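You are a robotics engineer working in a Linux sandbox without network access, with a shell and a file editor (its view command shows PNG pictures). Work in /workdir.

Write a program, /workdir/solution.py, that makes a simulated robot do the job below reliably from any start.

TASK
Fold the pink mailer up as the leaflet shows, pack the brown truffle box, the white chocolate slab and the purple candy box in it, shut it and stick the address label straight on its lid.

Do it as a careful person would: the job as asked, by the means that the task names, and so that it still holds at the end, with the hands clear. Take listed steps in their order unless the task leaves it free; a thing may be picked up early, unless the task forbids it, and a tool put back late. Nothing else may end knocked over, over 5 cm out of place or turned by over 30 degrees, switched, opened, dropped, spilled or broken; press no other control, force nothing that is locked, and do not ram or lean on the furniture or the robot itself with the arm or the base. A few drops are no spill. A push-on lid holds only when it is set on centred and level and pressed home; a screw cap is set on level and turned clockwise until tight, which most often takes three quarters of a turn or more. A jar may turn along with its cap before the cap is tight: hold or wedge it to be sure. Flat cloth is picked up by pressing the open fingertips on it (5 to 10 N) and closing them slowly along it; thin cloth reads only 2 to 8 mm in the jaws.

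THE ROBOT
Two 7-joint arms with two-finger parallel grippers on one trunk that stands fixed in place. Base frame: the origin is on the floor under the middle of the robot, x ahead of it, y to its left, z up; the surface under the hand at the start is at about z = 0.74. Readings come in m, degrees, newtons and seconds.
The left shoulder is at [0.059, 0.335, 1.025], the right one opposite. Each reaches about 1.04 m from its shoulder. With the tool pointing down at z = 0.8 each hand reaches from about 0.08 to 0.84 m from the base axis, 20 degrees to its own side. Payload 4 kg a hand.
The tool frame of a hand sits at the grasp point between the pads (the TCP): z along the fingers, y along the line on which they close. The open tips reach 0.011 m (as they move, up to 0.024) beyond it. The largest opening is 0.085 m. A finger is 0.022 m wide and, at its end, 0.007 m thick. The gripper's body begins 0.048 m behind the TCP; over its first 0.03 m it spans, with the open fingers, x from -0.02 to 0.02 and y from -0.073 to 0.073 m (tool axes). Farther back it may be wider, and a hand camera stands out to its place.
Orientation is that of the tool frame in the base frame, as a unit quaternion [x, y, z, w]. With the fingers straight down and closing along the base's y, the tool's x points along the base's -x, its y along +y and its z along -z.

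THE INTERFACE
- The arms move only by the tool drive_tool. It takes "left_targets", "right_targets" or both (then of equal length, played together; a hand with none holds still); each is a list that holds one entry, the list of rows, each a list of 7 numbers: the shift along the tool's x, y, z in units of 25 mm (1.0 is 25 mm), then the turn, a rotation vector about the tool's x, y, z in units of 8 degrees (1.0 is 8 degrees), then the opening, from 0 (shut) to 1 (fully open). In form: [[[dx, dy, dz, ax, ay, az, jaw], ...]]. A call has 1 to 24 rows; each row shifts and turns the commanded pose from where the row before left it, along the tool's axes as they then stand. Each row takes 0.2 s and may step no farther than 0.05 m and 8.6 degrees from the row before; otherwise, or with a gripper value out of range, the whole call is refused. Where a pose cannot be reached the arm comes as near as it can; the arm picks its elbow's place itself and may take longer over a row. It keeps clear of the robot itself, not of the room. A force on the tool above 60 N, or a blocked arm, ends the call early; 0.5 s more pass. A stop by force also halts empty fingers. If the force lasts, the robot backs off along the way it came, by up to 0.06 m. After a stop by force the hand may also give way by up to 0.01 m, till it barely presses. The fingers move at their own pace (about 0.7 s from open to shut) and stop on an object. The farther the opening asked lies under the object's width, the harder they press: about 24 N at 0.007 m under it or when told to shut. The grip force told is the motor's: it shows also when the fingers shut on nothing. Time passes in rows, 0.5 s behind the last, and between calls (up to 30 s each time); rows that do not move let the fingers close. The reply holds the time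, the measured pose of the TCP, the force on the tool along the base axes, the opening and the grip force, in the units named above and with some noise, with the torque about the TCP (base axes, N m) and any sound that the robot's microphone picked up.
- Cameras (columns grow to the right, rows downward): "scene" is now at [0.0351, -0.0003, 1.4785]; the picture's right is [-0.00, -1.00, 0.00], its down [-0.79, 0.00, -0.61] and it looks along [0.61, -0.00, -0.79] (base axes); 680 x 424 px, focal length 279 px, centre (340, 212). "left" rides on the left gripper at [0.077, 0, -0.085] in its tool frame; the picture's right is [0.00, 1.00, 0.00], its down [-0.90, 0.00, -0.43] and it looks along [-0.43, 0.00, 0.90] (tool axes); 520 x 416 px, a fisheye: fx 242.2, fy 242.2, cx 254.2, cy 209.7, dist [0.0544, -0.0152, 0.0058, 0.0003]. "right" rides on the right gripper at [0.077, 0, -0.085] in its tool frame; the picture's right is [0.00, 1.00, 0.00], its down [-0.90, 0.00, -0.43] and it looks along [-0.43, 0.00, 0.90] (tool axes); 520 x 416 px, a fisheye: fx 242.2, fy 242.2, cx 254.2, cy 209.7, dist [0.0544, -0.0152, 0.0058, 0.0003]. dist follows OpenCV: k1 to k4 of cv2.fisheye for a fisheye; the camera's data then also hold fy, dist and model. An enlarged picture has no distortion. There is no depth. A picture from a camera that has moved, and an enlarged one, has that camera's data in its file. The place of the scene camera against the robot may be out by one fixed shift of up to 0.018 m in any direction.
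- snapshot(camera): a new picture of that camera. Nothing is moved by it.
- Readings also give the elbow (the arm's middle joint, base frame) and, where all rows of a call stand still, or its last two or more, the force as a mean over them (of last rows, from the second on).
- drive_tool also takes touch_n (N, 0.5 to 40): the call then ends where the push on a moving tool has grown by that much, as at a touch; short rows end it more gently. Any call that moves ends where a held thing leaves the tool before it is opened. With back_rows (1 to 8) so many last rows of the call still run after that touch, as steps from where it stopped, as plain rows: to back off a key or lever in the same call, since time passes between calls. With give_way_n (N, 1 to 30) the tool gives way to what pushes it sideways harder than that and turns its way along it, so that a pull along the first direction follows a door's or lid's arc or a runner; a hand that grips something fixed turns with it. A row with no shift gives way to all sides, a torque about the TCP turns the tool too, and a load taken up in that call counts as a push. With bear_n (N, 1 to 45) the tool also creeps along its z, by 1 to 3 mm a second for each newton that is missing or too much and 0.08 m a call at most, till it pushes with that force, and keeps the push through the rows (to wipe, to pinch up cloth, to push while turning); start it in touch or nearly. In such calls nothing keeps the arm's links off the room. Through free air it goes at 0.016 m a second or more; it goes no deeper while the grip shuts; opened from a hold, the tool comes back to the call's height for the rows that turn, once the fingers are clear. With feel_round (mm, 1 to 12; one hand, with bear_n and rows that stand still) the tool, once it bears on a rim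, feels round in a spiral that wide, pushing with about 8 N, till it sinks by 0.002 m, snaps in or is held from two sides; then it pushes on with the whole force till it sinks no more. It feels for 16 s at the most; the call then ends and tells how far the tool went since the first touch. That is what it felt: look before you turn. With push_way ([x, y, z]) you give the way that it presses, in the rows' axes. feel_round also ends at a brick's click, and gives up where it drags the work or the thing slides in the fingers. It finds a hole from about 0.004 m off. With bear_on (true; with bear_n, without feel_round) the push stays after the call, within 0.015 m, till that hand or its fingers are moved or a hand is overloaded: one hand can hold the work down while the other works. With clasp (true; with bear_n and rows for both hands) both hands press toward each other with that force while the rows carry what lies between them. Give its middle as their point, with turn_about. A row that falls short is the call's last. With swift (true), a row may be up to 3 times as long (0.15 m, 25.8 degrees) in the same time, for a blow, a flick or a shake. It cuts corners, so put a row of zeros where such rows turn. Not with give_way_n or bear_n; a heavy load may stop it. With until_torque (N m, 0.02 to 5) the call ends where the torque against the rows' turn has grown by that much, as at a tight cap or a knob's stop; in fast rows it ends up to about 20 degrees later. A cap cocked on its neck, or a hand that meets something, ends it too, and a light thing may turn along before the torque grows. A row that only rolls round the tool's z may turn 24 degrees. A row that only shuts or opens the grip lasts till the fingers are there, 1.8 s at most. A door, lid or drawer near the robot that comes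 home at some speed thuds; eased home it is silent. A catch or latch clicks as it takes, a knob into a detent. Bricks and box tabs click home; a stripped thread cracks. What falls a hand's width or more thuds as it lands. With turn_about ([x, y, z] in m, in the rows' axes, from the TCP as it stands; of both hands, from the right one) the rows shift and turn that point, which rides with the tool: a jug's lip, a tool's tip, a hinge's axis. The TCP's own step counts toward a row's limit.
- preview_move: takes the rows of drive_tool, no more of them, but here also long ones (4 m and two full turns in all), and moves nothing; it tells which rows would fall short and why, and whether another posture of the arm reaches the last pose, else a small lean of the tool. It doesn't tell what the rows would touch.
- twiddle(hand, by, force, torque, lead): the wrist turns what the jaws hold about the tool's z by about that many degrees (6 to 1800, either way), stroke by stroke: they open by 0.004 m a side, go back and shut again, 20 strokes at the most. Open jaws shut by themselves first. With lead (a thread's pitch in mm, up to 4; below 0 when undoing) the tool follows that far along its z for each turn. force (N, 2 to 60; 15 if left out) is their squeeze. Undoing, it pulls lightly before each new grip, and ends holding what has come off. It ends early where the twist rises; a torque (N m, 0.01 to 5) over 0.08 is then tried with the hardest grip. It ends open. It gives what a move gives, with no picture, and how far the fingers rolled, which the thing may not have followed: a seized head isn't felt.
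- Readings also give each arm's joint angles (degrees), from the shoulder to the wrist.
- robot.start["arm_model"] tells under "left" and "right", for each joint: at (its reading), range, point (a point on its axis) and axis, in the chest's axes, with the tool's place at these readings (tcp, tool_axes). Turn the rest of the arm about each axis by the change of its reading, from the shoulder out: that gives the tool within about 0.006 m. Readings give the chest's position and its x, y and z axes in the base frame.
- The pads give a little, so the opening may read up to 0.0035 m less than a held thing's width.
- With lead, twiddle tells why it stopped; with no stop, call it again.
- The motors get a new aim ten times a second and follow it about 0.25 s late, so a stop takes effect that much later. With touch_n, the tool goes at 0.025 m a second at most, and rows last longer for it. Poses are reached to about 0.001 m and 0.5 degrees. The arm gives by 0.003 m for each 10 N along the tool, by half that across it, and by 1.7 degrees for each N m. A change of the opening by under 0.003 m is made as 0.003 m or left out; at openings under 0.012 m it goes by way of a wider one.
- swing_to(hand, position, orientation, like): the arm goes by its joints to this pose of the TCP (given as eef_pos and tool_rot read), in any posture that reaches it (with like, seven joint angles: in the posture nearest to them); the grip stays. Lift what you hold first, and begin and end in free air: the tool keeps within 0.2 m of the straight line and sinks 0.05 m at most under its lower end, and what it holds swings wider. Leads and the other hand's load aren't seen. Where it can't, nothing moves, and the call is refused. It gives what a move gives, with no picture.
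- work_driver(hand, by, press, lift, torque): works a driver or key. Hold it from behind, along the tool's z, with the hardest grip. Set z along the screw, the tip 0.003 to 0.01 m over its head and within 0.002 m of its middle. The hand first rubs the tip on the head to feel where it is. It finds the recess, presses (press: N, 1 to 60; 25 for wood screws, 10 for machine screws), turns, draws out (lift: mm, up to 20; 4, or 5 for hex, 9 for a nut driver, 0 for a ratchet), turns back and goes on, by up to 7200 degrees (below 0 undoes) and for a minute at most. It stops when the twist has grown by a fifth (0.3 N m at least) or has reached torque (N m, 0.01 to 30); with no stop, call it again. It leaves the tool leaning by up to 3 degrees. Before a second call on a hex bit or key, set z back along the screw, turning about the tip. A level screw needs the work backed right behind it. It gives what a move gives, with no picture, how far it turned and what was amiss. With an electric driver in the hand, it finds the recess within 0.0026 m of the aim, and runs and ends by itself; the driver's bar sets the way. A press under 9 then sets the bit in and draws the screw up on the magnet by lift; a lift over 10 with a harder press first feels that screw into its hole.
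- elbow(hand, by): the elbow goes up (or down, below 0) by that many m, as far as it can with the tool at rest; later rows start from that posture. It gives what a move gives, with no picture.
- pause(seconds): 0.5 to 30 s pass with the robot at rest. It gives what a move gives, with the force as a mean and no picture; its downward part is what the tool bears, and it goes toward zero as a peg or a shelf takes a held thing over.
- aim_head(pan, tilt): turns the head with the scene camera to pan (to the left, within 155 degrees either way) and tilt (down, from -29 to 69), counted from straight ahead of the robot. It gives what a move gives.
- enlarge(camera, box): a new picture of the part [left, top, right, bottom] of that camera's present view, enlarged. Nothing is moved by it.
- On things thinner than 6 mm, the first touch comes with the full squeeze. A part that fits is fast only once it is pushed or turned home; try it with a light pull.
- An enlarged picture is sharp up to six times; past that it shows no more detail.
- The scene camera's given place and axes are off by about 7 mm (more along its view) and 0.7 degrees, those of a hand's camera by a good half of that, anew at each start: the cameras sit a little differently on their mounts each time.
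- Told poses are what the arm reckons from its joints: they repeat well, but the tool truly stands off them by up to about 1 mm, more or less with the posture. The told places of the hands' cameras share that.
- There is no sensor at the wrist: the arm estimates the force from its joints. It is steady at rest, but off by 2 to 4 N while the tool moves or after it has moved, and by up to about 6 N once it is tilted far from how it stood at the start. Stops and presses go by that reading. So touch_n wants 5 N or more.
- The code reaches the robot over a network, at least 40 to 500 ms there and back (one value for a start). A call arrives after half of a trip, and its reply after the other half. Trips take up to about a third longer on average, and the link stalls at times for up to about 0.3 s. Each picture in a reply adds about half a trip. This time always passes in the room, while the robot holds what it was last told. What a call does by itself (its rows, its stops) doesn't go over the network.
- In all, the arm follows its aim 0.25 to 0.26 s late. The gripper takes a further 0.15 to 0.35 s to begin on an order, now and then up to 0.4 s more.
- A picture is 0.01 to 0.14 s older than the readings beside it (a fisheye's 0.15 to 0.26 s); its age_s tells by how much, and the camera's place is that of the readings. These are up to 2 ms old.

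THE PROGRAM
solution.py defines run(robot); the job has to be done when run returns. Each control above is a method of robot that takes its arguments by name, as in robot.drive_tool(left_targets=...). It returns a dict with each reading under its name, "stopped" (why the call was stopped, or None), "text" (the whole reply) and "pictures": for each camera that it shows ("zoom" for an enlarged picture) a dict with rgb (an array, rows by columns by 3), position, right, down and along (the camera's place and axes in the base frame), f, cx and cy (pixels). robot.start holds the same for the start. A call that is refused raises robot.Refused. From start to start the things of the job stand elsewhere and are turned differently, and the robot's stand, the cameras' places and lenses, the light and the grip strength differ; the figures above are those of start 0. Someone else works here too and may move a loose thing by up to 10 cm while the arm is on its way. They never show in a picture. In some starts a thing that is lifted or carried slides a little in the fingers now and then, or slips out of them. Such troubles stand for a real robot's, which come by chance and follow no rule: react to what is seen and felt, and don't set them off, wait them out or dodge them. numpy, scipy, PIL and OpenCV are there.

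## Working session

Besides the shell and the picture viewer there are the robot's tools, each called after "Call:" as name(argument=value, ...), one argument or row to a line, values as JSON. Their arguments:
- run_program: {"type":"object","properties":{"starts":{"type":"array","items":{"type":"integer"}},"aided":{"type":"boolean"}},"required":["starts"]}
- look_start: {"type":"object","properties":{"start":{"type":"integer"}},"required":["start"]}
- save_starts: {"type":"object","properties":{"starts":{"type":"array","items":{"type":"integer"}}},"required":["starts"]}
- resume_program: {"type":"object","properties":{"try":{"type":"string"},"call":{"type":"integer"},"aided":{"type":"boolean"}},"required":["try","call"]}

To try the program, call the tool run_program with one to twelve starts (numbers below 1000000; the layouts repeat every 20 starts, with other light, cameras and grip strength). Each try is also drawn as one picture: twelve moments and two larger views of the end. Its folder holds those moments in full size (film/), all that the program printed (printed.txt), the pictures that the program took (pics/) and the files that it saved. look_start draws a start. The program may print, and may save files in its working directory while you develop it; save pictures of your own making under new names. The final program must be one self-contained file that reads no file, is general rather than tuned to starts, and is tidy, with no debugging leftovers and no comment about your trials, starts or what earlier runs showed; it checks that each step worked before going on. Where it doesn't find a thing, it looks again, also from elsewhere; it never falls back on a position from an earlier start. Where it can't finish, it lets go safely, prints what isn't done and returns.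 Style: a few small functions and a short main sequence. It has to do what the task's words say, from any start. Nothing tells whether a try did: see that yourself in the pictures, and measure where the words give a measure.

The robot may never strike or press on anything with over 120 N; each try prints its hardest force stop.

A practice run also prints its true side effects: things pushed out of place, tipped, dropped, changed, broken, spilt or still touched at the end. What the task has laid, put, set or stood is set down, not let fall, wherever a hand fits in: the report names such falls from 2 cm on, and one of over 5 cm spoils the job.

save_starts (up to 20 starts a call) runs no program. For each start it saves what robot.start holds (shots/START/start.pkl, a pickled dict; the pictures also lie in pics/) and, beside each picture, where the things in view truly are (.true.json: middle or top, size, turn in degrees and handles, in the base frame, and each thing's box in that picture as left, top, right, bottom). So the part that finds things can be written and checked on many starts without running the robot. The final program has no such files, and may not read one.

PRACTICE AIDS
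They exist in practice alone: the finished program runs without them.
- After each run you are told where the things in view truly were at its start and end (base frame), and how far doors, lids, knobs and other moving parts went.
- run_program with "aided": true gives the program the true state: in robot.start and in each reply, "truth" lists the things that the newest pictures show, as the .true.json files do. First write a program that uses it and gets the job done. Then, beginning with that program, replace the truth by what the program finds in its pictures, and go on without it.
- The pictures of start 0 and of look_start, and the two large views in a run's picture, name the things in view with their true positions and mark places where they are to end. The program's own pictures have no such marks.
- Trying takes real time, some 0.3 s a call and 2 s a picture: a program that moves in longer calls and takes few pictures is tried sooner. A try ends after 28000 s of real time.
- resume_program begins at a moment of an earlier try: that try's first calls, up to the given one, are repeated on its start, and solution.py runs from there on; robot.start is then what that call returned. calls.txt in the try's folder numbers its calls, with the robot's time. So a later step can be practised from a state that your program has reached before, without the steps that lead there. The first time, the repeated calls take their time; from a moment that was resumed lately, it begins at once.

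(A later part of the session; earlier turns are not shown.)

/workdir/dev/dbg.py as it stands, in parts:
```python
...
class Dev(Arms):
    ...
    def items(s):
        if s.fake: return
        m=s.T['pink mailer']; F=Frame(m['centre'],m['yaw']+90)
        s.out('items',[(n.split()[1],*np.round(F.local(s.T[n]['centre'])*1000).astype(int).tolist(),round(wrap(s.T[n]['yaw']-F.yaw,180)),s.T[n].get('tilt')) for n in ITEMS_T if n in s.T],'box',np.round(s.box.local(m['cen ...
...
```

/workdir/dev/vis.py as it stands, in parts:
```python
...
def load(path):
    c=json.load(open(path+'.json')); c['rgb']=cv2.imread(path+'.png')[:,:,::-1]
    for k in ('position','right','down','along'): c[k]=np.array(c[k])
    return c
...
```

```bash
cd /workdir; cat src/c_pack.py dev/dbg.py dev/e5.py dev/aim.py
```

```text
# What is packed: size, and where it comes to lie across the mailer.
ITEMS = {"brown truffle box": ((0.09, 0.04, 0.019), -0.053), "white chocolate slab": ((0.085, 0.04, 0.016), 0.053),
         "purple candy box": ((0.06, 0.042, 0.019), 0.0)}
ITEM_X = 0.005
GRIP_Z = 0.008                        # height of the fingertips' middle over the underside of a held item


def item_grip(item, lean, width, up=0.0):
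    return item.pose((0, 0, GRIP_Z + up), attitude(0, lean, 180), width, (0, 0, finger_reach(0.04)))


def beside(box, width=None):
    """Where the left hand passes between the items and the open mailer."""
    return box.pose((-0.01, 0.22, 0.15), attitude(0, 5, 180), width)


def choose_grip(box, item):
    """The way round and the lean in which an item is easy to take, with the camera clear of the raised lid."""
    def cost(choice):
        pose = item_grip(*choice, 0)
        x, y, _ = box.local(pose[0] + pose[1] @ (0.08, 0, -0.125))
        clear = np.hypot(max(abs(x - 0.07) - 0.02, 0), max(abs(y) - 0.135, 0))
        roll = split_attitude("left", pose[1])[1]
        return (10 * strain("left", wrist_at(raised(pose, 0.06)), 0.36, 0.66) + 10 * max(0, 0.07 - clear) + 0.004 * choice[1]
                + 0.0005 * abs(roll) + 0.03 * max(-10 - roll, roll - 240, 0))
    return min(((Frame(item.origin, item.yaw + flip), lean) for flip in (0, 180) for lean in (14, 21, 28)), key=cost)


def take_item(arms, scene, box, name):
    """Picks an item up across its width; gives the hand's lean."""
    width = ITEMS[name][0][1]
    item, lean = choose_grip(box, scene.find_item(name))
    fly(arms, {"left": [beside(box, OPEN), item_grip(item, lean, OPEN, 0.12)]})
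    arms.keep("left", "item%d" % list(ITEMS).index(name))  #dev
    item = scene.find_item(name, item)
    arms.ignore(name)  #dev
    arms.go("left", *[item_grip(item, lean, width + 0.012, up) for up in (0.04, 0.015, 0)], *stay((None, None, width - 0.008), 0.8))
    arms.log("took", ["left"])  #dev
    arms.go("left", item_grip(item, lean, None, 0.02), item_grip(item, lean, None, 0.12), carrying=True)
    return lean


def put_item(arms, box, name, lean):
    """Sets the held item down on the mailer's floor and pushes it to its place."""
    (_, width, _), y = ITEMS[name]
    side = np.sign(y)
    spot = Frame(box.point(ITEM_X, 0.018 * side, CARD), box.yaw)
    arms.go("left", beside(box), box.pose((-0.02, 0.1, 0.13), attitude(0, lean, 180)), item_grip(spot, lean, None, 0.09), carrying=True)
    arms.keep("left", "held%d" % list(ITEMS).index(name))  #dev
    arms.go("left", *[item_grip(spot, lean, None, up) for up in (0.05, 0.015, 0.004, -0.001)], carrying=True)
    arms.log("set", ["left"])  #dev
    arms.go("left", *stay((None, None, width + 0.007), 0.8), item_grip(spot, lean, None, 0.03))
    if side:
        def finger(y, z):
            return box.pose((ITEM_X, y, z), attitude(0, 14, 180), 0)
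        arms.go("left", *stay(finger(-0.018 * side, 0.04), 0.6), finger(-0.018 * side, 0.009))
        arms.go("left", finger(y - side * (width / 2 + 0.0075), 0.009), finger(0.01 * side, 0.012), step=0.012)
    arms.go("left", item_grip(spot, 14, None, 0.08), box.pose((-0.02, 0.04, 0.14), attitude(0, 14, 180)))
    arms.items()  #dev


def pack(arms, scene, box):
    for name in ITEMS:
        lean = take_item(arms, scene, box, name)
        box = scene.find_box(box)
        put_item(arms, box, name, lean)
    return box

# ---------------- development helpers (truth) ----------------
ZB=0.748; RESUME=None; VARIANTS={}
ITEMS_T=('brown truffle box','white chocolate slab','purple candy box')
def _proj(c,P):
    d=np.asarray(P,float)-c['position']; z=d@c['along']
    return np.stack([c['cx']+c['f']*(d@c['right'])/z,c['cy']+c['f']*(d@c['down'])/z],-1)
class Dev(Arms):
    def __init__(s,robot):
        s.T={}; s.fake=type(robot).__name__=='Fake'; s.ang={}; s.tr(robot.start); super().__init__(robot)
        if RESUME and not s.fake:
            for h,(p,q,w) in RESUME.items(): s.aim[h]=(vec(*p),Rotation.from_quat(q).as_matrix(),w)
        r=robot.snapshot(camera='scene'); s.tr(r); s.cam=r['pictures']['scene']; s.setM()
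        s.key=tuple(np.round(s.T['brown truffle box']['centre'][:2],2)) if 'brown truffle box' in s.T else None
    def variant(s,**k):
        (n,v),=k.items(); v=VARIANTS.get(s.key,{}).get(n,v); print('variant',n,v); return v
    def note(s,r):
        super().note(r); s.tr(r)
        if s.fake: return r
        open('aims.txt','a').write(repr((round(r['clock'],1),{h:(p.round(5).tolist(),Rotation.from_matrix(R).as_quat().round(6).tolist(),float(w)) for h,(p,R,w) in s.aim.items()}))+'\n')
        open('joints.txt','a').write('%.1f %s %s\n'%(r['clock'],np.round(r['left_joint angles']).astype(int).tolist(),np.round(r['right_joint angles']).astype(int).tolist()))
        notes=[l for l in r['text'].split('\n') if l and not l.startswith(('stops so far','clock','left_','right_','chest','head','left joints','right joints'))]
        if notes: s.out('NOTE t%.0f'%r['clock'],' | '.join(notes)[:260], [np.round(s.read[h+'_joint angles']).tolist() for h in HANDS if h+' hand out' in r['text']])
        return r
    def out(s,*a):
        if s.fake: print(*a)
        else: print(*a,file=open('log.txt','a'))
    def tr(s,r):
        s.now={t['name']:t for t in r.get('truth',[])}; s.T.update(s.now)
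    def setM(s,expect=None):
        if s.fake and hasattr(s,'box'):
            s.box=expect or s.box; return s.box
        m=s.T['pink mailer']; yaw=wrap(m['yaw']+90)
        s.box=Frame((*m['centre'][:2],ZB),yaw); return s.box
    def see(s,tag='',at=(0.03,0,0.05),r=0.2):
        P=s.box.point(*at); u=_proj(s.cam,P); k=r*s.cam['f']/((P-s.cam['position'])@s.cam['along'])
        s.tr(s.robot.enlarge(camera='scene',box=[int(u[0]-k),int(u[1]-k*.7),int(u[0]+k),int(u[1]+k*.7)]))
    def keep(s,cam,tag):
        r=s.robot.snapshot(camera=cam); s.tr(r)
        if not s.fake:
            import pickle; pickle.dump(dict(pic=r['pictures'][cam],T=dict(s.T),now=s.now,read={k:v for k,v in s.read.items() if k not in('pictures','truth')}),open(f'view_{tag}.pkl','wb'))
    def ignore(s,n):
        if s.fake: s.robot.off.add(n)
    def items(s):
        if s.fake: return
        m=s.T['pink mailer']; F=Frame(m['centre'],m['yaw']+90)
        s.out('items',[(n.split()[1],*np.round(F.local(s.T[n]['centre'])*1000).astype(int).tolist(),round(wrap(s.T[n]['yaw']-F.yaw,180)),s.T[n].get('tilt')) for n in ITEMS_T if n in s.T],'box',np.round(s.box.local(m['centre'])*1000),round(wrap(F.yaw-s.box.yaw),1))
    def snap(s,cam): s.tr(s.robot.snapshot(camera=cam))
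    def log(s,tag,hands=HANDS):
        o=['%-8s'%tag,'t%.0f'%s.read['clock']]
        for h in hands:
            if np.linalg.norm(s.tip(h)-s.box.origin)<0.4: o+=[h[0],'%.0f,%.0f,%.0f'%tuple(s.box.local(s.tip(h))*1000),'F%.0f,%.0f,%.0f'%tuple(s.force(h)@s.box.R),'w%.1f'%(s.width(h)*1000)]
        m=s.now.get('pink mailer')
        if m: o+=['| d%.0f,%.0f,%.0f'%tuple(s.box.local(m['centre'])*1000),'y%.0f'%wrap(m['yaw']+90-s.box.yaw),'tilt%s'%m.get('tilt')]
        o+=[''.join(w[0] for w in n.split()[2:]).upper()+'=%.0f'%t['now'] for n,t in sorted(s.now.items()) if 'now' in t and (abs(t['now'])>3 or 'back wall' in n)]
        l=s.now.get('pink mailer lid') or s.now.get('pink mailer left lid wing') or s.now.get('pink mailer right lid wing')
        if l and m and not any(x.startswith('BW') for x in o):
            q=Frame(m['centre'],m['yaw']+90).local(l['centre']); o+=['bw~%.0f'%np.degrees(np.arctan2(q[2],q[0]-.0565))]
        s.out(*[x for x in o if x!='tilt0'])
    def angle(s,k): return ([t['now'] for n,t in s.now.items() if 'now' in t and ''.join(w[0] for w in n.split()[2:]).upper()==k]+[0])[0]
    def expect(s,skip='',**ang):
        s.ang={**s.ang,**ang}; s.skip=skip
        if s.fake: s.robot.expect(s.box,s.ang,skip.split())
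    def expect_none(s,places,shape):
        s.out('way',[(*np.round(p.origin[:2],3).tolist(),round(p.yaw)) for p in places[::max(1,len(places)-1)]])
        if s.fake: s.robot.pan={}; s.robot.slide(places,shape)
    def sweep(s,angles,hand):
        if s.fake:
            for b in angles: s.expect('TF L BW' if b>200 else '',BW=b,L=0); s.robot.check('sweep%d'%b,[hand])
            s.expect('TF L BW LLW RLW LBE RBE')
class TrueScene:
    def __init__(s,arms):
        s.a=arms; s.top=ZB; T=arms.T
        s.middle=vec(*T['parcel board']['centre'][:2]) if 'parcel board' in T else vec(*T['address label']['centre'][:2])+(0.047,0.32)
    def obstacles(s):
        P=[(s.middle[0]+0.26,s.middle[1]+y,0) for y in np.arange(-.3,.3,.03)]; T=s.a.T
        for n in ITEMS_T:
            F=Frame(T[n]['centre'],T[n]['yaw']); P+=[F.point(x*T[n]['size'][0],y*T[n]['size'][1],0) for x in (-.5,0,.5) for y in (-.5,.5)]
        P+=[(s.middle[0]+.011+x,s.middle[1]-.32+y,0) for x in (-.06,-.03,0,.03,.06) for y in (-.06,-.03,0,.03,.06)]
        return np.array(P)
    def find_box(s,guess=None,tag=None):
        if tag: s.a.keep('left',tag)
        return s.a.setM(guess)
    def find_item(s,name,guess=None):
        t=s.a.T[name]; yaw=t['yaw'] if guess is None else guess.yaw+wrap(t['yaw']-guess.yaw,180)
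        return Frame((*t['centre'][:2],ZB),yaw)
def survey(a):
    for h in HANDS: a.settle(h,parked(h))
    a.keep('scene','scene')
    fly(a,{'left':[viewing('left',vec(.53,-0.03,ZB),180,.38)]}); a.keep('left','wide')
    for h in ('left','right','scene'):
        if not a.fake and not all(n in a.T for n in (*ITEMS_T,'address label')): a.snap(h)
    sc=TrueScene(a); box=a.setM()
    fly(a,{'left':[viewing('left',box.point(.06,0,0),20,.33)]}); a.keep('left','blank')
    return sc
def run(robot):
    a=Dev(robot); sc=survey(a)
    try:
        box=fold_box(a,sc); a.log('end'); a.expect('')
        fly(a,{'left':[viewing('left',box.point(0,0,.03),box.yaw+10,.27)]}); a.keep('left','open'); a.log('open')
        box=pack(a,sc,box)
        fly(a,{'left':[viewing('left',box.point(0,0,.03),box.yaw+10,.27)]}); a.keep('left','packed'); a.log('packed'); a.items()
    except Failed as e:
        print('FAILED',e)
import sys,glob
# python3 dev/aim.py <run> <call>  -> appends the commanded poses at that call to solution.py
d=sorted(glob.glob('runs/'+sys.argv[1]+'*'))[-1]
t=[float(l.split()[1]) for l in open(d+'/calls.txt') if l.split()[0]==sys.argv[2]][0]
A=[eval(l) for l in open(d+'/aims.txt')]
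a=[x for x in A if x[0]<=t+0.25][-1]
open('solution.py','a').write('\nRESUME=%r\n'%a[1]); print(t,a[0])
```

```bash
cd /workdir; ls; ls pics 2>/dev/null | head -50; ls runs/040_start11; tail -5 runs/040_start11/calls.txt; tail -22 runs/040_start11/log.txt; cat dev/fake.py
```

```text
dev
mk.sh
pics
runs
shots
solution.py
src
start0
all0.png
all12.png
all18.png
all6.png
g.png
s.png
top.png
aims.txt
calls.txt
film
film.png
joints.txt
log.txt
pics
printed.txt
solution.py
view_blank.pkl
view_held0.pkl
view_held1.pkl
view_held2.pkl
view_item0.pkl
view_item1.pkl
view_item2.pkl
view_open.pkl
view_packed.pkl
view_scene.pkl
view_turned.pkl
view_wide.pkl
116 314.1 s drive_tool
117 316.2 s drive_tool
118 317.8 s drive_tool
119 319.6 s drive_tool
120 319.9 s snapshot
eared    t196 r -1,-150,49 F2,-2,3 w0.0 | d1,1,1 y0 LBE=90 LFE=90 LIW=96 LOW=90 LWT=84 RBE=93 RFE=89
lift     t202 l -28,94,25 F-1,3,17 w9.6 r -20,-178,46 F2,-16,11 w53.1 | d-0,3,1 y0 FW=90 LBE=90 LFE=90 LIW=96 LOW=90 LWT=84 RFE=89 RIW=38 RWT=8
pinch    t206 l -28,92,25 F-0,1,15 w9.6 r -21,-182,27 F3,4,2 w3.2 | d-0,1,1 y0 FW=90 LBE=90 LFE=90 LIW=96 LOW=90 LWT=84 RIW=34 RWT=10
up       t212 r -21,-134,91 F2,-0,2 w30.1 | d0,0,2 y0 FW=90 LBE=90 LFE=90 LIW=96 LOW=90 LWT=84 RIW=15 ROW=54 bw~89
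outer    t218 r -21,-122,67 F2,-1,0 w50.4 | d0,0,2 y0 tilt1 LBE=90 LFE=90 LIW=96 LOW=90 LWT=84 RBE=92 RFE=89 RIW=16 ROW=88
down     t222 r -21,-78,14 F3,-0,4 w35.2 | d0,0,1 y0 LFE=90 LIW=96 LOW=90 LWT=84 RBE=92 RFE=90 RIW=53 ROW=90 RWT=99
squeeze  t225 r -20,-90,22 F3,-3,8 w9.1 | d0,0,1 y0 LFE=90 LIW=96 LOW=90 LWT=84 RBE=90 RFE=90 RIW=109 ROW=90 RWT=71
NOTE t231 heard: click, click []
palm     t231 r 29,-89,16 F-2,-11,53 w12.0 | d0,0,1 y0 LFE=90 LIW=96 LOW=90 LWT=84 RBE=90 RFE=90 RIW=86 ROW=90 RWT=94
end      t247 l -41,180,130 F0,-0,-0 w0.0 r 48,-279,221 F2,-1,4 w0.0 | d1,3,1 y0 LBE=90 LFE=90 LIW=96 LOW=90 LWT=83 TF=12 bw~89
open     t249 l 15,3,184 F1,-0,0 w85.1 r 48,-279,221 F1,-1,1 w0.0 | d1,3,1 y0 BW=89 FW=90 LIW=96 LWT=83 RIW=86 RWT=93 TF=12
took     t256 l -26,386,7 F2,-1,1 w40.0 | d1,3,1 y0 LFE=90 LOW=90 LWT=83 RBE=90 ROW=90 RWT=93 TF=12 bw~89
set      t264 l 3,-18,10 F0,-2,4 w40.0 | d0,0,1 y0 BW=89 FW=90 LIW=96 RBE=90 RFE=90 RIW=86 ROW=90 RWT=93
items [('truffle', 2, -56, 11, -1, 0), ('chocolate', -177, 375, 7, -83, 0), ('candy', 127, 280, 8, -33, 0)] box [0. 0. 1.] 0.0
took     t278 | d0,0,1 y0 LFE=90 RBE=90 RFE=90 RIW=86 ROW=90 RWT=93 TF=12 bw~89
set      t287 l 5,19,10 F0,0,6 w39.7 | d0,0,1 y0 BW=89 FW=90 LBE=90 LFE=90 LIW=96 LOW=90 LWT=83 RFE=90 RIW=86
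items [('truffle', 2, -56, 11, -1, 0), ('chocolate', 8, 57, 10, -5, 0), ('candy', 127, 280, 8, -33, 0)] box [0. 0. 1.] 0.0
took     t303 l 125,281,6 F1,-0,-1 w41.9 | d0,0,1 y0 LBE=90 LFE=90 LIW=96 LOW=90 LWT=83 RWT=93 bw~89
set      t314 l 4,2,9 F1,-1,5 w41.9 | d0,0,1 y0 BW=89 FW=90 LFE=90 LIW=96 LOW=90 LWT=83 RFE=90 RIW=86 ROW=90
items [('truffle', 2, -57, 11, -1, 0), ('chocolate', 8, 58, 10, -5, 0), ('candy', 5, 1, 11, 0, 0)] box [0. 0. 1.] 0.0
packed   t320 l 14,4,183 F-0,-1,-0 w84.8 r 47,-282,221 F0,-1,2 w0.0 | d0,0,1 y0 BW=89 FW=90 LIW=96 LWT=83 RIW=86 RWT=93 TF=12
items [('truffle', 2, -57, 11, -1, 0), ('chocolate', 8, 58, 10, -5, 0), ('candy', 5, 1, 11, 0, 0)] box [0. 0. 1.] 0.0
"""Offline stand-in for the robot: kinematics, clearances, time. usage: python3 dev/fake.py starts [-v]"""
import sys,pickle,inspect,importlib.util,numpy as np
sys.path.insert(0,'/workdir/dev')
from scipy.spatial.transform import Rotation as Rot
import kin
from layouts import layout,ITEMS
V=lambda *a:np.array(a,float)
def rz(d): return Rot.from_euler('z',d,degrees=True).as_matrix()
def ry(d): return Rot.from_euler('y',d,degrees=True).as_matrix()
def ext(w): return float(np.interp(w,[0,.02,.034,.05,.065,.075,.085],[.024,.0238,.023,.0208,.0176,.0147,.011]))
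_c={}
def hand_boxes(w):
    k=round(w,3)
    if k in _c: return _c[k]
    e=ext(w); f=w/0.085; B=[]
    def box(n,x0,x1,y0,y1,z0,z1): B.append((n,V((x0+x1)/2,(y0+y1)/2,(z0+z1)/2),np.eye(3),np.abs(V(x1-x0,y1-y0,z1-z0))/2))
    def link(hx,a,b,r):
        d=V(0,b[0]-a[0],b[1]-a[1]); L=np.linalg.norm(d); d/=L; x=V(1,0,0)
        B.append(('link',V(0,(a[0]+b[0])/2,(a[1]+b[1])/2),np.stack([x,np.cross(d,x),d],1),V(hx,r,L/2+r)))
    for s in (1,-1):
        box('tip',-.011,.011,s*w/2,s*(w/2+.0065),e-.0375,e); box('tip',-.008,.008,s*w/2,s*(w/2+.0125),e-.04,e-.007)
        box('knuckle',-.014,.014,s*(w/2+.002),s*(w/2+.028),e-.054,e-.04)
        k2=(s*(.056+.009*f**.6),-.063-.025*f)
        link(.014,(s*(w/2+.024),e-.049),k2,.0065); link(.019,(s*(w/2+.0075),e-.044),(s*.013,-.079),.006); link(.008,k2,(s*.031,-.085),.007)
    box('palm',-.02,.02,-.04,.04,-.1,-.065); box('palm',-.015,.015,-.022,.022,-.07,-.049)
    for a in (0,45):
        B.append(('body',V(0,0,-.15),rz(a),V(.034,.034,.05))); B.append(('wrist',V(0,0,-.28),rz(a),V(.04,.04,.08)))
    box('block',-.056,-.03,-.016,.016,-.121,-.083); box('cam',.06,.097,-.014,.014,-.117,-.083); box('cam',.03,.07,-.006,.006,-.127,-.1); box('cam',.03,.078,-.046,.046,-.17,-.135)
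    _c[k]=([b[0] for b in B],np.array([b[1] for b in B]),np.array([b[2] for b in B]),np.array([b[3] for b in B])); return _c[k]
_g=np.array([(x,y,z) for x in (-1,0,1) for y in (-1,0,1) for z in (-1,-.5,0,.5,1) if max(abs(x),abs(y),abs(z))==1],float)
def world(p,R,w):
    n,c,Q,s=hand_boxes(w); return n,p+c@R.T,R@Q,s
def pts(B): n,c,Q,s=B; return c[:,None]+np.einsum('bij,bpj->bpi',Q,_g[None]*s[:,None])
def dist(B,P):
    """distance of every box to the nearest of the points"""
    n,c,Q,s=B; d=np.abs(np.einsum('bpi,bij->bpj',P[None]-c[:,None],Q))-s[:,None]
    return (np.linalg.norm(np.maximum(d,0),axis=2)+np.minimum(d.max(2),0)).min(1)
def one(c,size,yaw): return ['x'],V(*c)[None],rz(yaw)[None],V(*size)[None]/2
def gap(A,B):
    PA=pts(A); d=np.minimum(dist(A,pts(B).reshape(-1,3)),[dist(B,p).min() for p in PA]) if len(B[0])==1 else dist(A,pts(B).reshape(-1,3))
    i=d.argmin(); return d[i],A[0][i]
def poly_pts(poly,h=0.006):
    import cv2
    poly=np.array(poly,np.float32); lo,hi=poly.min(0),poly.max(0)
    P=[(x,y) for x in np.arange(lo[0],hi[0],0.011) for y in np.arange(lo[1],hi[1],0.011) if cv2.pointPolygonTest(poly,(float(x),float(y)),False)>0]
    for a,b in zip(poly,np.roll(poly,-1,0)):
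        P+=list(np.linspace(a,b,int(np.linalg.norm(b-a)/h)+2))
    return np.c_[np.array(P),np.zeros(len(P))]
def rect(l,w): return [(0,-w),(l,-w),(l,w),(0,w)]
# name: parent, origin in parent, outward azimuth in parent, outline (x outward)
PAN={'FW':(None,(-.0565,0),180,rect(.0625,.09)),'BW':(None,(.0565,0),0,rect(.0635,.09)),'L':('BW',(.0635,0),0,rect(.109,.082)),'TF':('L',(.109,0),0,[(0,-.078),(.04,-.078),(.056,-.062),(.056,.062),(.04,.078),(0,.078)])}
for c,s in (('L',1),('R',-1)):
    ear=lambda k:[(0,k*.0025),(.05,k*.0025),(.05,k*.0445),(.028,k*.058),(0,k*.0595)]
    PAN[c+'FE']=('FW',(0,-s*.09),-90*s,ear(s)); PAN[c+'BE']=('BW',(0,s*.09),90*s,ear(-s))
    PAN[c+'LW']=('L',(0,s*.082),90*s,[(0,-s*.002),(.035,-s*.022),(.053,-s*.048),(.053,-s*.084),(0,-s*.102)])
    PAN[c+'OW']=(None,(0,s*.093),90*s,rect(.063,.0565)); PAN[c+'WT']=(c+'OW',(.063,0),0,rect(.007,.054)); PAN[c+'IW']=(c+'WT',(.007,0),0,rect(.062,.052))
PP={k:poly_pts(v[3]) for k,v in PAN.items()}
def panels(origin,yaw,ang):
    T={None:(V(*origin)+(0,0,.0015),rz(yaw))}; out={}
    for k,(par,o,az,_) in PAN.items():
        p,R=T[par]; T[k]=(p+R@V(*o,0),R@rz(az)@ry(-ang.get(k,0))); out[k]=T[k][0]+PP[k]@T[k][1].T
    return out
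class Refused(Exception): pass
class Fake:
    Refused=Refused; fake=True
    def __init__(s,n,verbose=False):
        s.start=pickle.load(open(f'/workdir/shots/{n%20}/start.pkl','rb')); s.T=layout(n%20); s.start['truth']=list(s.T.values()); s.v=verbose; s.n=n
        s.t=0; s.q={}; s.p={}; s.R={}; s.w={}; s.warn={}; s.pan={}; s.calls=0; s.off=set(); s.log=[]
        for h in ('left','right'):
            s.q[h]=V(*s.start[h+'_joint angles']); s.p[h]=V(*s.start[h+'_eef_pos']); s.R[h]=Rot.from_quat(s.start[h+'_tool_rot']).as_matrix(); s.w[h]=0.085
        s.obs={k:one(s.T[k]['centre'],np.maximum(s.T[k]['size'],.002),s.T[k]['yaw']) for k in (*ITEMS,'label feeder','address label')}
        b=s.T['parcel board']['centre']; s.obs['leaflet']=one((b[0]+.29,b[1]-.03,.89),(.04,.36,.3),0)
    def expect(s,box,ang,skip=()):
        s.pan={k:v for k,v in panels(box.origin,box.yaw,ang).items() if k not in skip}
    def slide(s,places,shape):
        sh=np.array(shape)
        for k,B in s.obs.items():
            if k in s.off or k=='address label': continue
            P=pts(B).reshape(-1,3)
            for p in places:
                l=p.local(P)[:,None,:2]; s.flag(s.where(),'card-'+k,np.maximum(sh[:,:2]-l,l-sh[:,2:]).max(2).min()*1000,6)
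    def where(s):
        f=[x for x in inspect.stack(0) if x.filename.endswith('solution.py') and x.function not in ('move','go','fly','grip','note','<listcomp>','run','<dictcomp>','<lambda>','expect_none','sweep','fold_box')]
        return '/'.join(f'{x.function}:{x.lineno}' for x in f[::-1][-2:]) or 'top:%d'%([x.lineno for x in inspect.stack(0) if x.function in ('run','fold_box')]+[0])[0]
    def flag(s,w,key,val,lim):
        if val<lim: s.warn[w,key]=min(val,s.warn.get((w,key),9e9))
    def reply(s):
        r=dict(stopped=None,text='',clock=s.t,truth=list(s.T.values()),pictures={})
        for h in s.p:
            r.update({h+'_eef_pos':s.p[h].copy(),h+'_tool_rot':Rot.from_matrix(s.R[h]).as_quat(),h+'_contact_force':[0,0,20],h+'_moment':[0,0,0],h+'_gripper_width':max(s.w[h],.0095 if 'take_side' in s.where() else .04 if '_item' in s.where() else .003),h+'_joint angles':s.q[h].copy()})
        return r
    def pause(s,seconds): s.t+=seconds+.2; return s.reply()
    def snapshot(s,camera): r=s.reply(); r['pictures']={camera:s.start['pictures'][camera]}; s.t+=.3; return r
    def enlarge(s,camera,box): return s.reply()
    def swing_to(s,hand,position,orientation,like):
        s.p[hand]=V(*position); s.R[hand]=Rot.from_quat(orientation).as_matrix(); s.q[hand],e=kin.ik(hand,s.p[hand],s.R[hand],like); s.t+=3; s.flag(s.where(),'swing IK',-e*1000,-2); return s.reply()
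    def aim_head(s,pan,tilt): return s.reply()
    def check(s,w,hands):
        W={h:world(s.p[h],s.R[h],s.w[h]) for h in s.p}
        if np.linalg.norm(s.p['left']-s.p['right'])<.45:
            d,n=gap(W['left'],W['right']); d2,n2=gap(W['right'],W['left']); s.flag(w,f'hands {n}/{n2}',min(d,d2)*1000,8)
        J={h:kin.fk(h,s.q[h])[2] for h in s.p}
        seg=lambda h:np.vstack([np.linspace(J[h][3],J[h][5],8),np.linspace(J[h][5],J[h][6],4)])
        s.flag(w,'arms',np.linalg.norm(seg('left')[:,None]-seg('right')[None],axis=2).min()*1000,135)
        for h in hands:
            q=s.q[h]; lo,hi=np.array(kin.AM[h]['range']).T; m=np.minimum(q-lo,hi-q)
            s.flag(w,f'{h} j{m.argmin()+1} margin',m.min(),4); s.flag(w,f'{h} j2',q[1],8); s.flag(w,f'{h} j4',q[3],20)
            s.flag(w,f'{h} elbow z',J[h][3][2]*1000,900)
            P=pts(W[h]); z=P[:,:,2].min(1); body=[i for i,n in enumerate(W[h][0]) if n!='tip']
            s.flag(w,f'{h} low',(z[body].min()-.751)*1000,3)
            for k,B in s.obs.items():
                if k not in s.off and np.linalg.norm(B[1][0]-s.p[h])<.4:
                    d,n=gap(W[h],B); s.flag(w,f'{h} {n}-{k}',d*1000,10)
            for k,Pp in s.pan.items():
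                if np.linalg.norm(Pp.mean(0)-s.p[h])<.3:
                    d=dist(W[h],Pp)-.0015
                    if np.ptp(Pp[:,2])<.001 and Pp[0,2]<.752: d=d+9*np.array([n=='tip' for n in W[h][0]])
                    i=d.argmin(); s.flag(w,f'{h} {W[h][0][i]}-{k}',d[i]*1000,2.5)
    def drive_tool(s,left_targets=None,right_targets=None,swift=False,touch_n=None,**o):
        T={h:t[0] for h,t in (('left',left_targets),('right',right_targets)) if t}; w=s.where(); s.calls+=1
        n=len(next(iter(T.values()))); assert 1<=n<=24 and all(len(t)==n for t in T.values())
        for i in range(n):
            dt=.2; moved=[]
            for h,t in T.items():
                r=V(*t[i]); d=r[:3]*.025; a=r[3:6]*8; k=3 if swift else 1
                assert np.linalg.norm(d)<=.05*k+1e-9 and np.linalg.norm(a)<=8.6*k and 0<=r[6]<=1,(w,r)
                if np.abs(r[:6]).max()<1e-9:
                    if abs(r[6]*.085-s.w[h])>1e-4 and n==1: dt=.9
                    if abs(r[6]*.085-s.w[h])<1e-4: continue
                moved.append(h)
                s.p[h]=s.p[h]+s.R[h]@d; s.R[h]=s.R[h]@Rot.from_rotvec(a,degrees=True).as_matrix(); s.w[h]=r[6]*.085
                q,e=kin.ik(h,s.p[h],s.R[h],s.q[h],it=25); s.flag(w,f'{h} IK',-e*1000,-2)
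                dt=max(dt,np.abs(q-s.q[h]).max()/60); s.q[h]=q
                if touch_n: dt=max(dt,np.linalg.norm(d)/.025)
            s.t+=dt
            if moved: s.check(w,moved)
        s.t+=.7; s.log.append((w,s.t,{h:s.q[h].round().astype(int).tolist() for h in T}))
        if s.v: print(s.calls,'%.0f'%s.t,*s.log[-1][::2])
        return s.reply()
def go(n,verbose=False,path='/workdir/solution.py'):
    import io,contextlib
    sp=importlib.util.spec_from_file_location('solution',path); m=importlib.util.module_from_spec(sp); sp.loader.exec_module(m)
    r=Fake(n,verbose)
    with contextlib.redirect_stdout(sys.stdout if verbose else io.StringIO()): m.run(r)
    return r
def _job(n):
    r=go(n,'-v' in sys.argv); return n,r.t,r.warn
if __name__=='__main__':
    import multiprocessing as mp
    starts=range(20) if sys.argv[1]=='all' else [int(x) for x in sys.argv[1].split(',')]
    with mp.Pool(2) as pool: res=pool.map(_job,starts,1) if len(starts)>1 else [_job(starts[0])]
    print('time',[int(t) for n,t,w in res]); A={}
    import re
    for n,t,w in res:
        bad=0
        for (wh,k),v in w.items():
            A.setdefault((wh if '-l' in sys.argv else re.sub(r':\d+','',wh),k),{}).setdefault(n,[]).append((v,wh))
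            bad+='IK' in k and v<-60 or 'j2' in k and v<-20
            if bad>1: break
    for (w,k),l in list(A.items())[:40]:
        o=sorted((min(v),n) for n,v in l.items())
        print(o[0][0][1],'|',k,'%.0f'%o[0][0][0],[n for v,n in o] if len(l)<len(res) else 'ALL')
```

```bash
cd /workdir; ls runs | head -60; ls -la runs/00[2-4]*/pics | head -60; python3 - <<'E'
import pickle,json
d=pickle.load(open('runs/040_start11/view_packed.pkl','rb'))
for k,v in d['T'].items():
    print(k,{a:b for a,b in v.items() if a not in('name','box')})
E
```

```text
002_start4
003_start4
004_start4
005_start4
006_start4
007_start4
008_start4
009_start4
010_start4
011_start4
012_start4
013_start4
014_start4
015_start4
016_start4
017_start4
018_start4
019_start4
020_start9
021_start0
021_start2
021_start29
021_start9
022_start9
023_start2
023_start49
023_start9
024_start9
025_start9
026_start9
027_start9
028_start9
029_start9
030_start49
030_start9
031_start9
032_start9
033_start49
033_start9
034_start0
034_start1
034_start11
034_start19
034_start4
034_start7
035_start0
035_start11
035_start19
035_start4
035_start7
036_start0
036_start11
036_start19
036_start4
037_start11
037_start19
037_start3
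037_start4
038_start19
039_start19
runs/002_start4/pics:
total 3344
drwxr-xr-x 2 agent agent   4096 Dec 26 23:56 .
drwxr-xr-x 4 agent agent   4096 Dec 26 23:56 ..
-rw-r--r-- 1 agent agent    269 Jan  1  1970 000_left.json
-rw-r--r-- 1 agent agent 281787 Jan  1  1970 000_left.png
-rw-r--r-- 1 agent agent    272 Jan  1  1970 000_right.json
-rw-r--r-- 1 agent agent 317763 Jan  1  1970 000_right.png
-rw-r--r-- 1 agent agent    196 Jan  1  1970 000_scene.json
-rw-r--r-- 1 agent agent 376568 Jan  1  1970 000_scene.png
-rw-r--r-- 1 agent agent    197 Jan  1  1970 001_zoom.json
-rw-r--r-- 1 agent agent 363220 Jan  1  1970 001_zoom.png
-rw-r--r-- 1 agent agent    199 Jan  1  1970 002_zoom.json
-rw-r--r-- 1 agent agent 336851 Jan  1  1970 002_zoom.png
-rw-r--r-- 1 agent agent    198 Jan  1  1970 003_zoom.json
-rw-r--r-- 1 agent agent 334143 Jan  1  1970 003_zoom.png
-rw-r--r-- 1 agent agent    199 Jan  1  1970 004_zoom.json
-rw-r--r-- 1 agent agent 340459 Jan  1  1970 004_zoom.png
-rw-r--r-- 1 agent agent    198 Jan  1  1970 005_zoom.json
-rw-r--r-- 1 agent agent 356191 Jan  1  1970 005_zoom.png
-rw-r--r-- 1 agent agent    196 Jan  1  1970 006_zoom.json
-rw-r--r-- 1 agent agent 336008 Jan  1  1970 006_zoom.png
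-rw-r--r-- 1 agent agent    199 Jan  1  1970 007_zoom.json
-rw-r--r-- 1 agent agent 315001 Jan  1  1970 007_zoom.png

runs/003_start4/pics:
total 2812
drwxr-xr-x 2 agent agent   4096 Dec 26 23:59 .
drwxr-xr-x 4 agent agent   4096 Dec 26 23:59 ..
-rw-r--r-- 1 agent agent    269 Jan  1  1970 000_left.json
-rw-r--r-- 1 agent agent 281787 Jan  1  1970 000_left.png
-rw-r--r-- 1 agent agent    272 Jan  1  1970 000_right.json
-rw-r--r-- 1 agent agent 317763 Jan  1  1970 000_right.png
-rw-r--r-- 1 agent agent    196 Jan  1  1970 000_scene.json
-rw-r--r-- 1 agent agent 376568 Jan  1  1970 000_scene.png
-rw-r--r-- 1 agent agent    267 Jan  1  1970 003_left.json
-rw-r--r-- 1 agent agent 275049 Jan  1  1970 003_left.png
-rw-r--r-- 1 agent agent    271 Jan  1  1970 004_right.json
-rw-r--r-- 1 agent agent 309229 Jan  1  1970 004_right.png
-rw-r--r-- 1 agent agent    269 Jan  1  1970 007_left.json
-rw-r--r-- 1 agent agent 275645 Jan  1  1970 007_left.png
-rw-r--r-- 1 agent agent    197 Jan  1  1970 009_zoom.json
-rw-r--r-- 1 agent agent 316668 Jan  1  1970 009_zoom.png
-rw-r--r-- 1 agent agent    197 Jan  1  1970 010_zoom.json
-rw-r--r-- 1 agent agent 313277 Jan  1  1970 010_zoom.png
-rw-r--r-- 1 agent agent    199 Jan  1  1970 011_zoom.json
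-rw-r--r-- 1 agent agent 350968 Jan  1  1970 011_zoom.png

runs/004_start4/pics:
total 2220
drwxr-xr-x 2 agent agent   4096 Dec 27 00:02 .
drwxr-xr-x 4 agent agent   4096 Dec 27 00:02 ..
-rw-r--r-- 1 agent agent    269 Jan  1  1970 000_left.json
-rw-r--r-- 1 agent agent 281787 Jan  1  1970 000_left.png
-rw-r--r-- 1 agent agent    272 Jan  1  1970 000_right.json
-rw-r--r-- 1 agent agent 317763 Jan  1  1970 000_right.png
-rw-r--r-- 1 agent agent    196 Jan  1  1970 000_scene.json
-rw-r--r-- 1 agent agent 376568 Jan  1  1970 000_scene.png
-rw-r--r-- 1 agent agent    271 Jan  1  1970 005_left.json
-rw-r--r-- 1 agent agent 268745 Jan  1  1970 005_left.png
pink mailer {'centre': [0.472, -0.118, 0.749], 'size': [0.186, 0.113, 0.003], 'yaw': -90.0, 'tilt': 0, 'foot_top_z': [0.748, 0.751]}
brown truffle box {'centre': [0.474, -0.175, 0.76], 'size': [0.09, 0.04, 0.019], 'yaw': -1.0, 'tilt': 0, 'foot_top_z': [0.751, 0.77]}
pink mailer inside {'top': [0.476, -0.118, 0.751], 'size': [0.142, 0.086], 'yaw': -90.0}
white chocolate slab {'centre': [0.48, -0.06, 0.759], 'size': [0.085, 0.04, 0.016], 'yaw': 175.0, 'tilt': 0, 'foot_top_z': [0.751, 0.767]}
purple candy box {'centre': [0.477, -0.117, 0.76], 'size': [0.06, 0.042, 0.019], 'yaw': 0.0, 'tilt': 0, 'foot_top_z': [0.751, 0.77]}
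address label {'centre': [0.414, -0.44, 0.823], 'size': [0.07, 0.05, 0.0], 'yaw': -90.0, 'tilt': 0, 'foot_top_z': [0.823, 0.824]}
pink mailer right outer wall {'centre': [0.472, -0.211, 0.781], 'moves': 'turns', 'axis': [-1.0, 0.01, 0.0], 'pivot': [0.472, -0.211, 0.749], 'now': 89.6, 'shut_open': [90.0, 0.0]}
pink mailer right back ear {'centre': [0.503, -0.208, 0.78], 'handles': [[0.484, -0.208, 0.776]], 'moves': 'turns', 'axis': [-0.01, 0.0, -1.0], 'pivot': [0.529, -0.208, 0.782], 'now': 89.5, 'shut_open': [90.0, 0.0]}
pink mailer right wall top {'centre': [0.472, -0.208, 0.812], 'moves': 'turns', 'axis': [-1.0, 0.01, 0.0], 'pivot': [0.472, -0.212, 0.812], 'now': 92.8, 'shut_open': [90.0, 0.0]}
pink mailer right inner wall {'centre': [0.472, -0.204, 0.781], 'handles': [[0.472, -0.204, 0.758]], 'moves': 'turns', 'axis': [-1.0, 0.01, 0.0], 'pivot': [0.472, -0.205, 0.812], 'now': 86.5, 'shut_open': [90.0, 0.0]}
parcel board {'centre': [0.461, -0.12, 0.744], 'size': [0.8, 0.46, 0.008], 'yaw': -90.0, 'tilt': 0, 'foot_top_z': [0.74, 0.748]}
pink mailer back wall {'centre': [0.529, -0.118, 0.781], 'moves': 'turns', 'axis': [-0.01, -1.0, 0.0], 'pivot': [0.529, -0.118, 0.749], 'now': 89.4, 'shut_open': [90.0, 0.0]}
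pink mailer right front ear {'centre': [0.44, -0.208, 0.78], 'handles': [[0.459, -0.208, 0.776]], 'moves': 'turns', 'axis': [-0.01, 0.0, 1.0], 'pivot': [0.415, -0.207, 0.782], 'now': 89.5, 'shut_open': [90.0, 0.0]}
pink mailer front wall {'centre': [0.416, -0.118, 0.781], 'moves': 'turns', 'axis': [0.01, 1.0, 0.0], 'pivot': [0.416, -0.118, 0.749], 'now': 89.6, 'shut_open': [90.0, 0.0]}
pink mailer right lid wing {'centre': [0.529, -0.224, 0.868], 'handles': [[0.529, -0.246, 0.879]], 'moves': 'turns', 'axis': [-0.01, 0.0, -1.0], 'pivot': [0.53, -0.2, 0.866], 'now': 0.0, 'shut_open': [90.0, 0.0]}
pink mailer lid {'centre': [0.53, -0.118, 0.867], 'moves': 'turns', 'axis': [-0.01, -1.0, 0.0], 'pivot': [0.529, -0.118, 0.812], 'now': -0.1, 'shut_open': [90.0, 0.0]}
red checked napkin {'centre': [0.643, 0.413, 0.76], 'corners': [[0.538, 0.437, 0.741], [0.604, 0.334, 0.741], [0.76, 0.397, 0.749], [0.754, 0.483, 0.741]], 'top_z': 0.804, 'own_corners': [[0.538, 0.437, 0.741], [0.593, 0.362, 0.741], [0.604, 0.334, 0.741], [0.754, 0.483, 0.741]], 'lies_open': 0.26}
label feeder {'centre': [0.472, -0.44, 0.785], 'size': [0.12, 0.118, 0.075], 'yaw': -90.0, 'tilt': 0, 'foot_top_z': [0.748, 0.823]}
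pink t-shirt {'centre': [0.616, -0.679, 0.772], 'corners': [[0.517, -0.749, 0.744], [0.565, -0.78, 0.744], [0.734, -0.631, 0.748], [0.66, -0.58, 0.742]], 'top_z': 0.851, 'own_corners': [[0.621, -0.758, 0.741], [0.612, -0.686, 0.741], [0.714, -0.629, 0.741], [0.539, -0.734, 0.741]], 'lies_open': 0.2, 'neck': [0.638, -0.595, 0.745]}
pink mailer left lid wing {'centre': [0.531, -0.013, 0.868], 'handles': [[0.531, 0.01, 0.879]], 'moves': 'turns', 'axis': [0.01, 0.0, 1.0], 'pivot': [0.531, -0.036, 0.866], 'now': 0.1, 'shut_open': [90.0, 0.0]}
pink mailer left back ear {'centre': [0.505, -0.028, 0.78], 'handles': [[0.485, -0.028, 0.776]], 'moves': 'turns', 'axis': [0.01, 0.0, 1.0], 'pivot': [0.53, -0.028, 0.782], 'now': 89.5, 'shut_open': [90.0, 0.0]}
pink mailer tuck flap {'centre': [0.525, -0.118, 0.95], 'handles': [[0.521, -0.118, 0.969]], 'moves': 'turns', 'axis': [-0.01, -1.0, 0.0], 'pivot': [0.531, -0.118, 0.922], 'now': 12.1, 'shut_open': [90.0, 0.0]}
pink mailer left outer wall {'centre': [0.473, -0.024, 0.781], 'moves': 'turns', 'axis': [1.0, -0.01, 0.0], 'pivot': [0.473, -0.025, 0.749], 'now': 89.6, 'shut_open': [90.0, 0.0]}
pink mailer left front ear {'centre': [0.441, -0.028, 0.78], 'handles': [[0.461, -0.028, 0.776]], 'moves': 'turns', 'axis': [0.01, 0.0, -1.0], 'pivot': [0.416, -0.028, 0.782], 'now': 89.5, 'shut_open': [90.0, 0.0]}
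pink mailer left wall top {'centre': [0.473, -0.028, 0.813], 'moves': 'turns', 'axis': [1.0, -0.01, 0.0], 'pivot': [0.473, -0.024, 0.812], 'now': 83.1, 'shut_open': [90.0, 0.0]}
pink mailer left inner wall {'centre': [0.473, -0.032, 0.782], 'handles': [[0.473, -0.032, 0.759]], 'moves': 'turns', 'axis': [1.0, -0.01, 0.0], 'pivot': [0.473, -0.031, 0.813], 'now': 96.2, 'shut_open': [90.0, 0.0]}
```

```bash
cd /workdir; cat dev/sheet.py; python3 - <<'E'
import cv2,glob,numpy as np
fs=sorted(glob.glob('runs/002_start4/pics/*zoom.png'))
ims=[cv2.resize(cv2.imread(f),(600,400)) for f in fs][:6]
while len(ims)<6: ims.append(ims[0]*0)
cv2.imwrite('pics/s.png',np.vstack([np.hstack(ims[:3]),np.hstack(ims[3:])]))
print(fs)
E
```

```text
import sys,glob,cv2,numpy as np
d=sorted(glob.glob('runs/*'))[-1] if len(sys.argv)<2 or sys.argv[1]=='-' else sorted(glob.glob('runs/'+sys.argv[1]+'*'))[-1]
f=[x for x in sorted(glob.glob(d+'/pics/*.png')) if '/000_' not in x]
sel=sys.argv[2] if len(sys.argv)>2 else '1:'
f=eval('f['+sel+']') if ':' in sel else [f[int(i)] for i in sel.split(',')]
cols=int(sys.argv[3]) if len(sys.argv)>3 else 3
w=int(sys.argv[4]) if len(sys.argv)>4 else 440; h=int(w*0.66)
ims=[]
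for x in f:
    im=cv2.imread(x); k=min(w/im.shape[1],h/im.shape[0]); im=cv2.resize(im,None,fx=k,fy=k,interpolation=cv2.INTER_AREA)
    o=np.zeros((h,w,3),np.uint8); o[:im.shape[0],:im.shape[1]]=im[:h,:w]
    cv2.putText(o,x.split('/')[-1][:-4],(3,14),0,0.5,(0,255,255),1); ims.append(o)
while len(ims)%cols: ims.append(np.zeros((h,w,3),np.uint8))
cv2.imwrite('pics/s.png',np.vstack([np.hstack(ims[i:i+cols]) for i in range(0,len(ims),cols)]))
print(d,len(f))
['runs/002_start4/pics/001_zoom.png', 'runs/002_start4/pics/002_zoom.png', 'runs/002_start4/pics/003_zoom.png', 'runs/002_start4/pics/004_zoom.png', 'runs/002_start4/pics/005_zoom.png', 'runs/002_start4/pics/006_zoom.png', 'runs/002_start4/pics/007_zoom.png']
```

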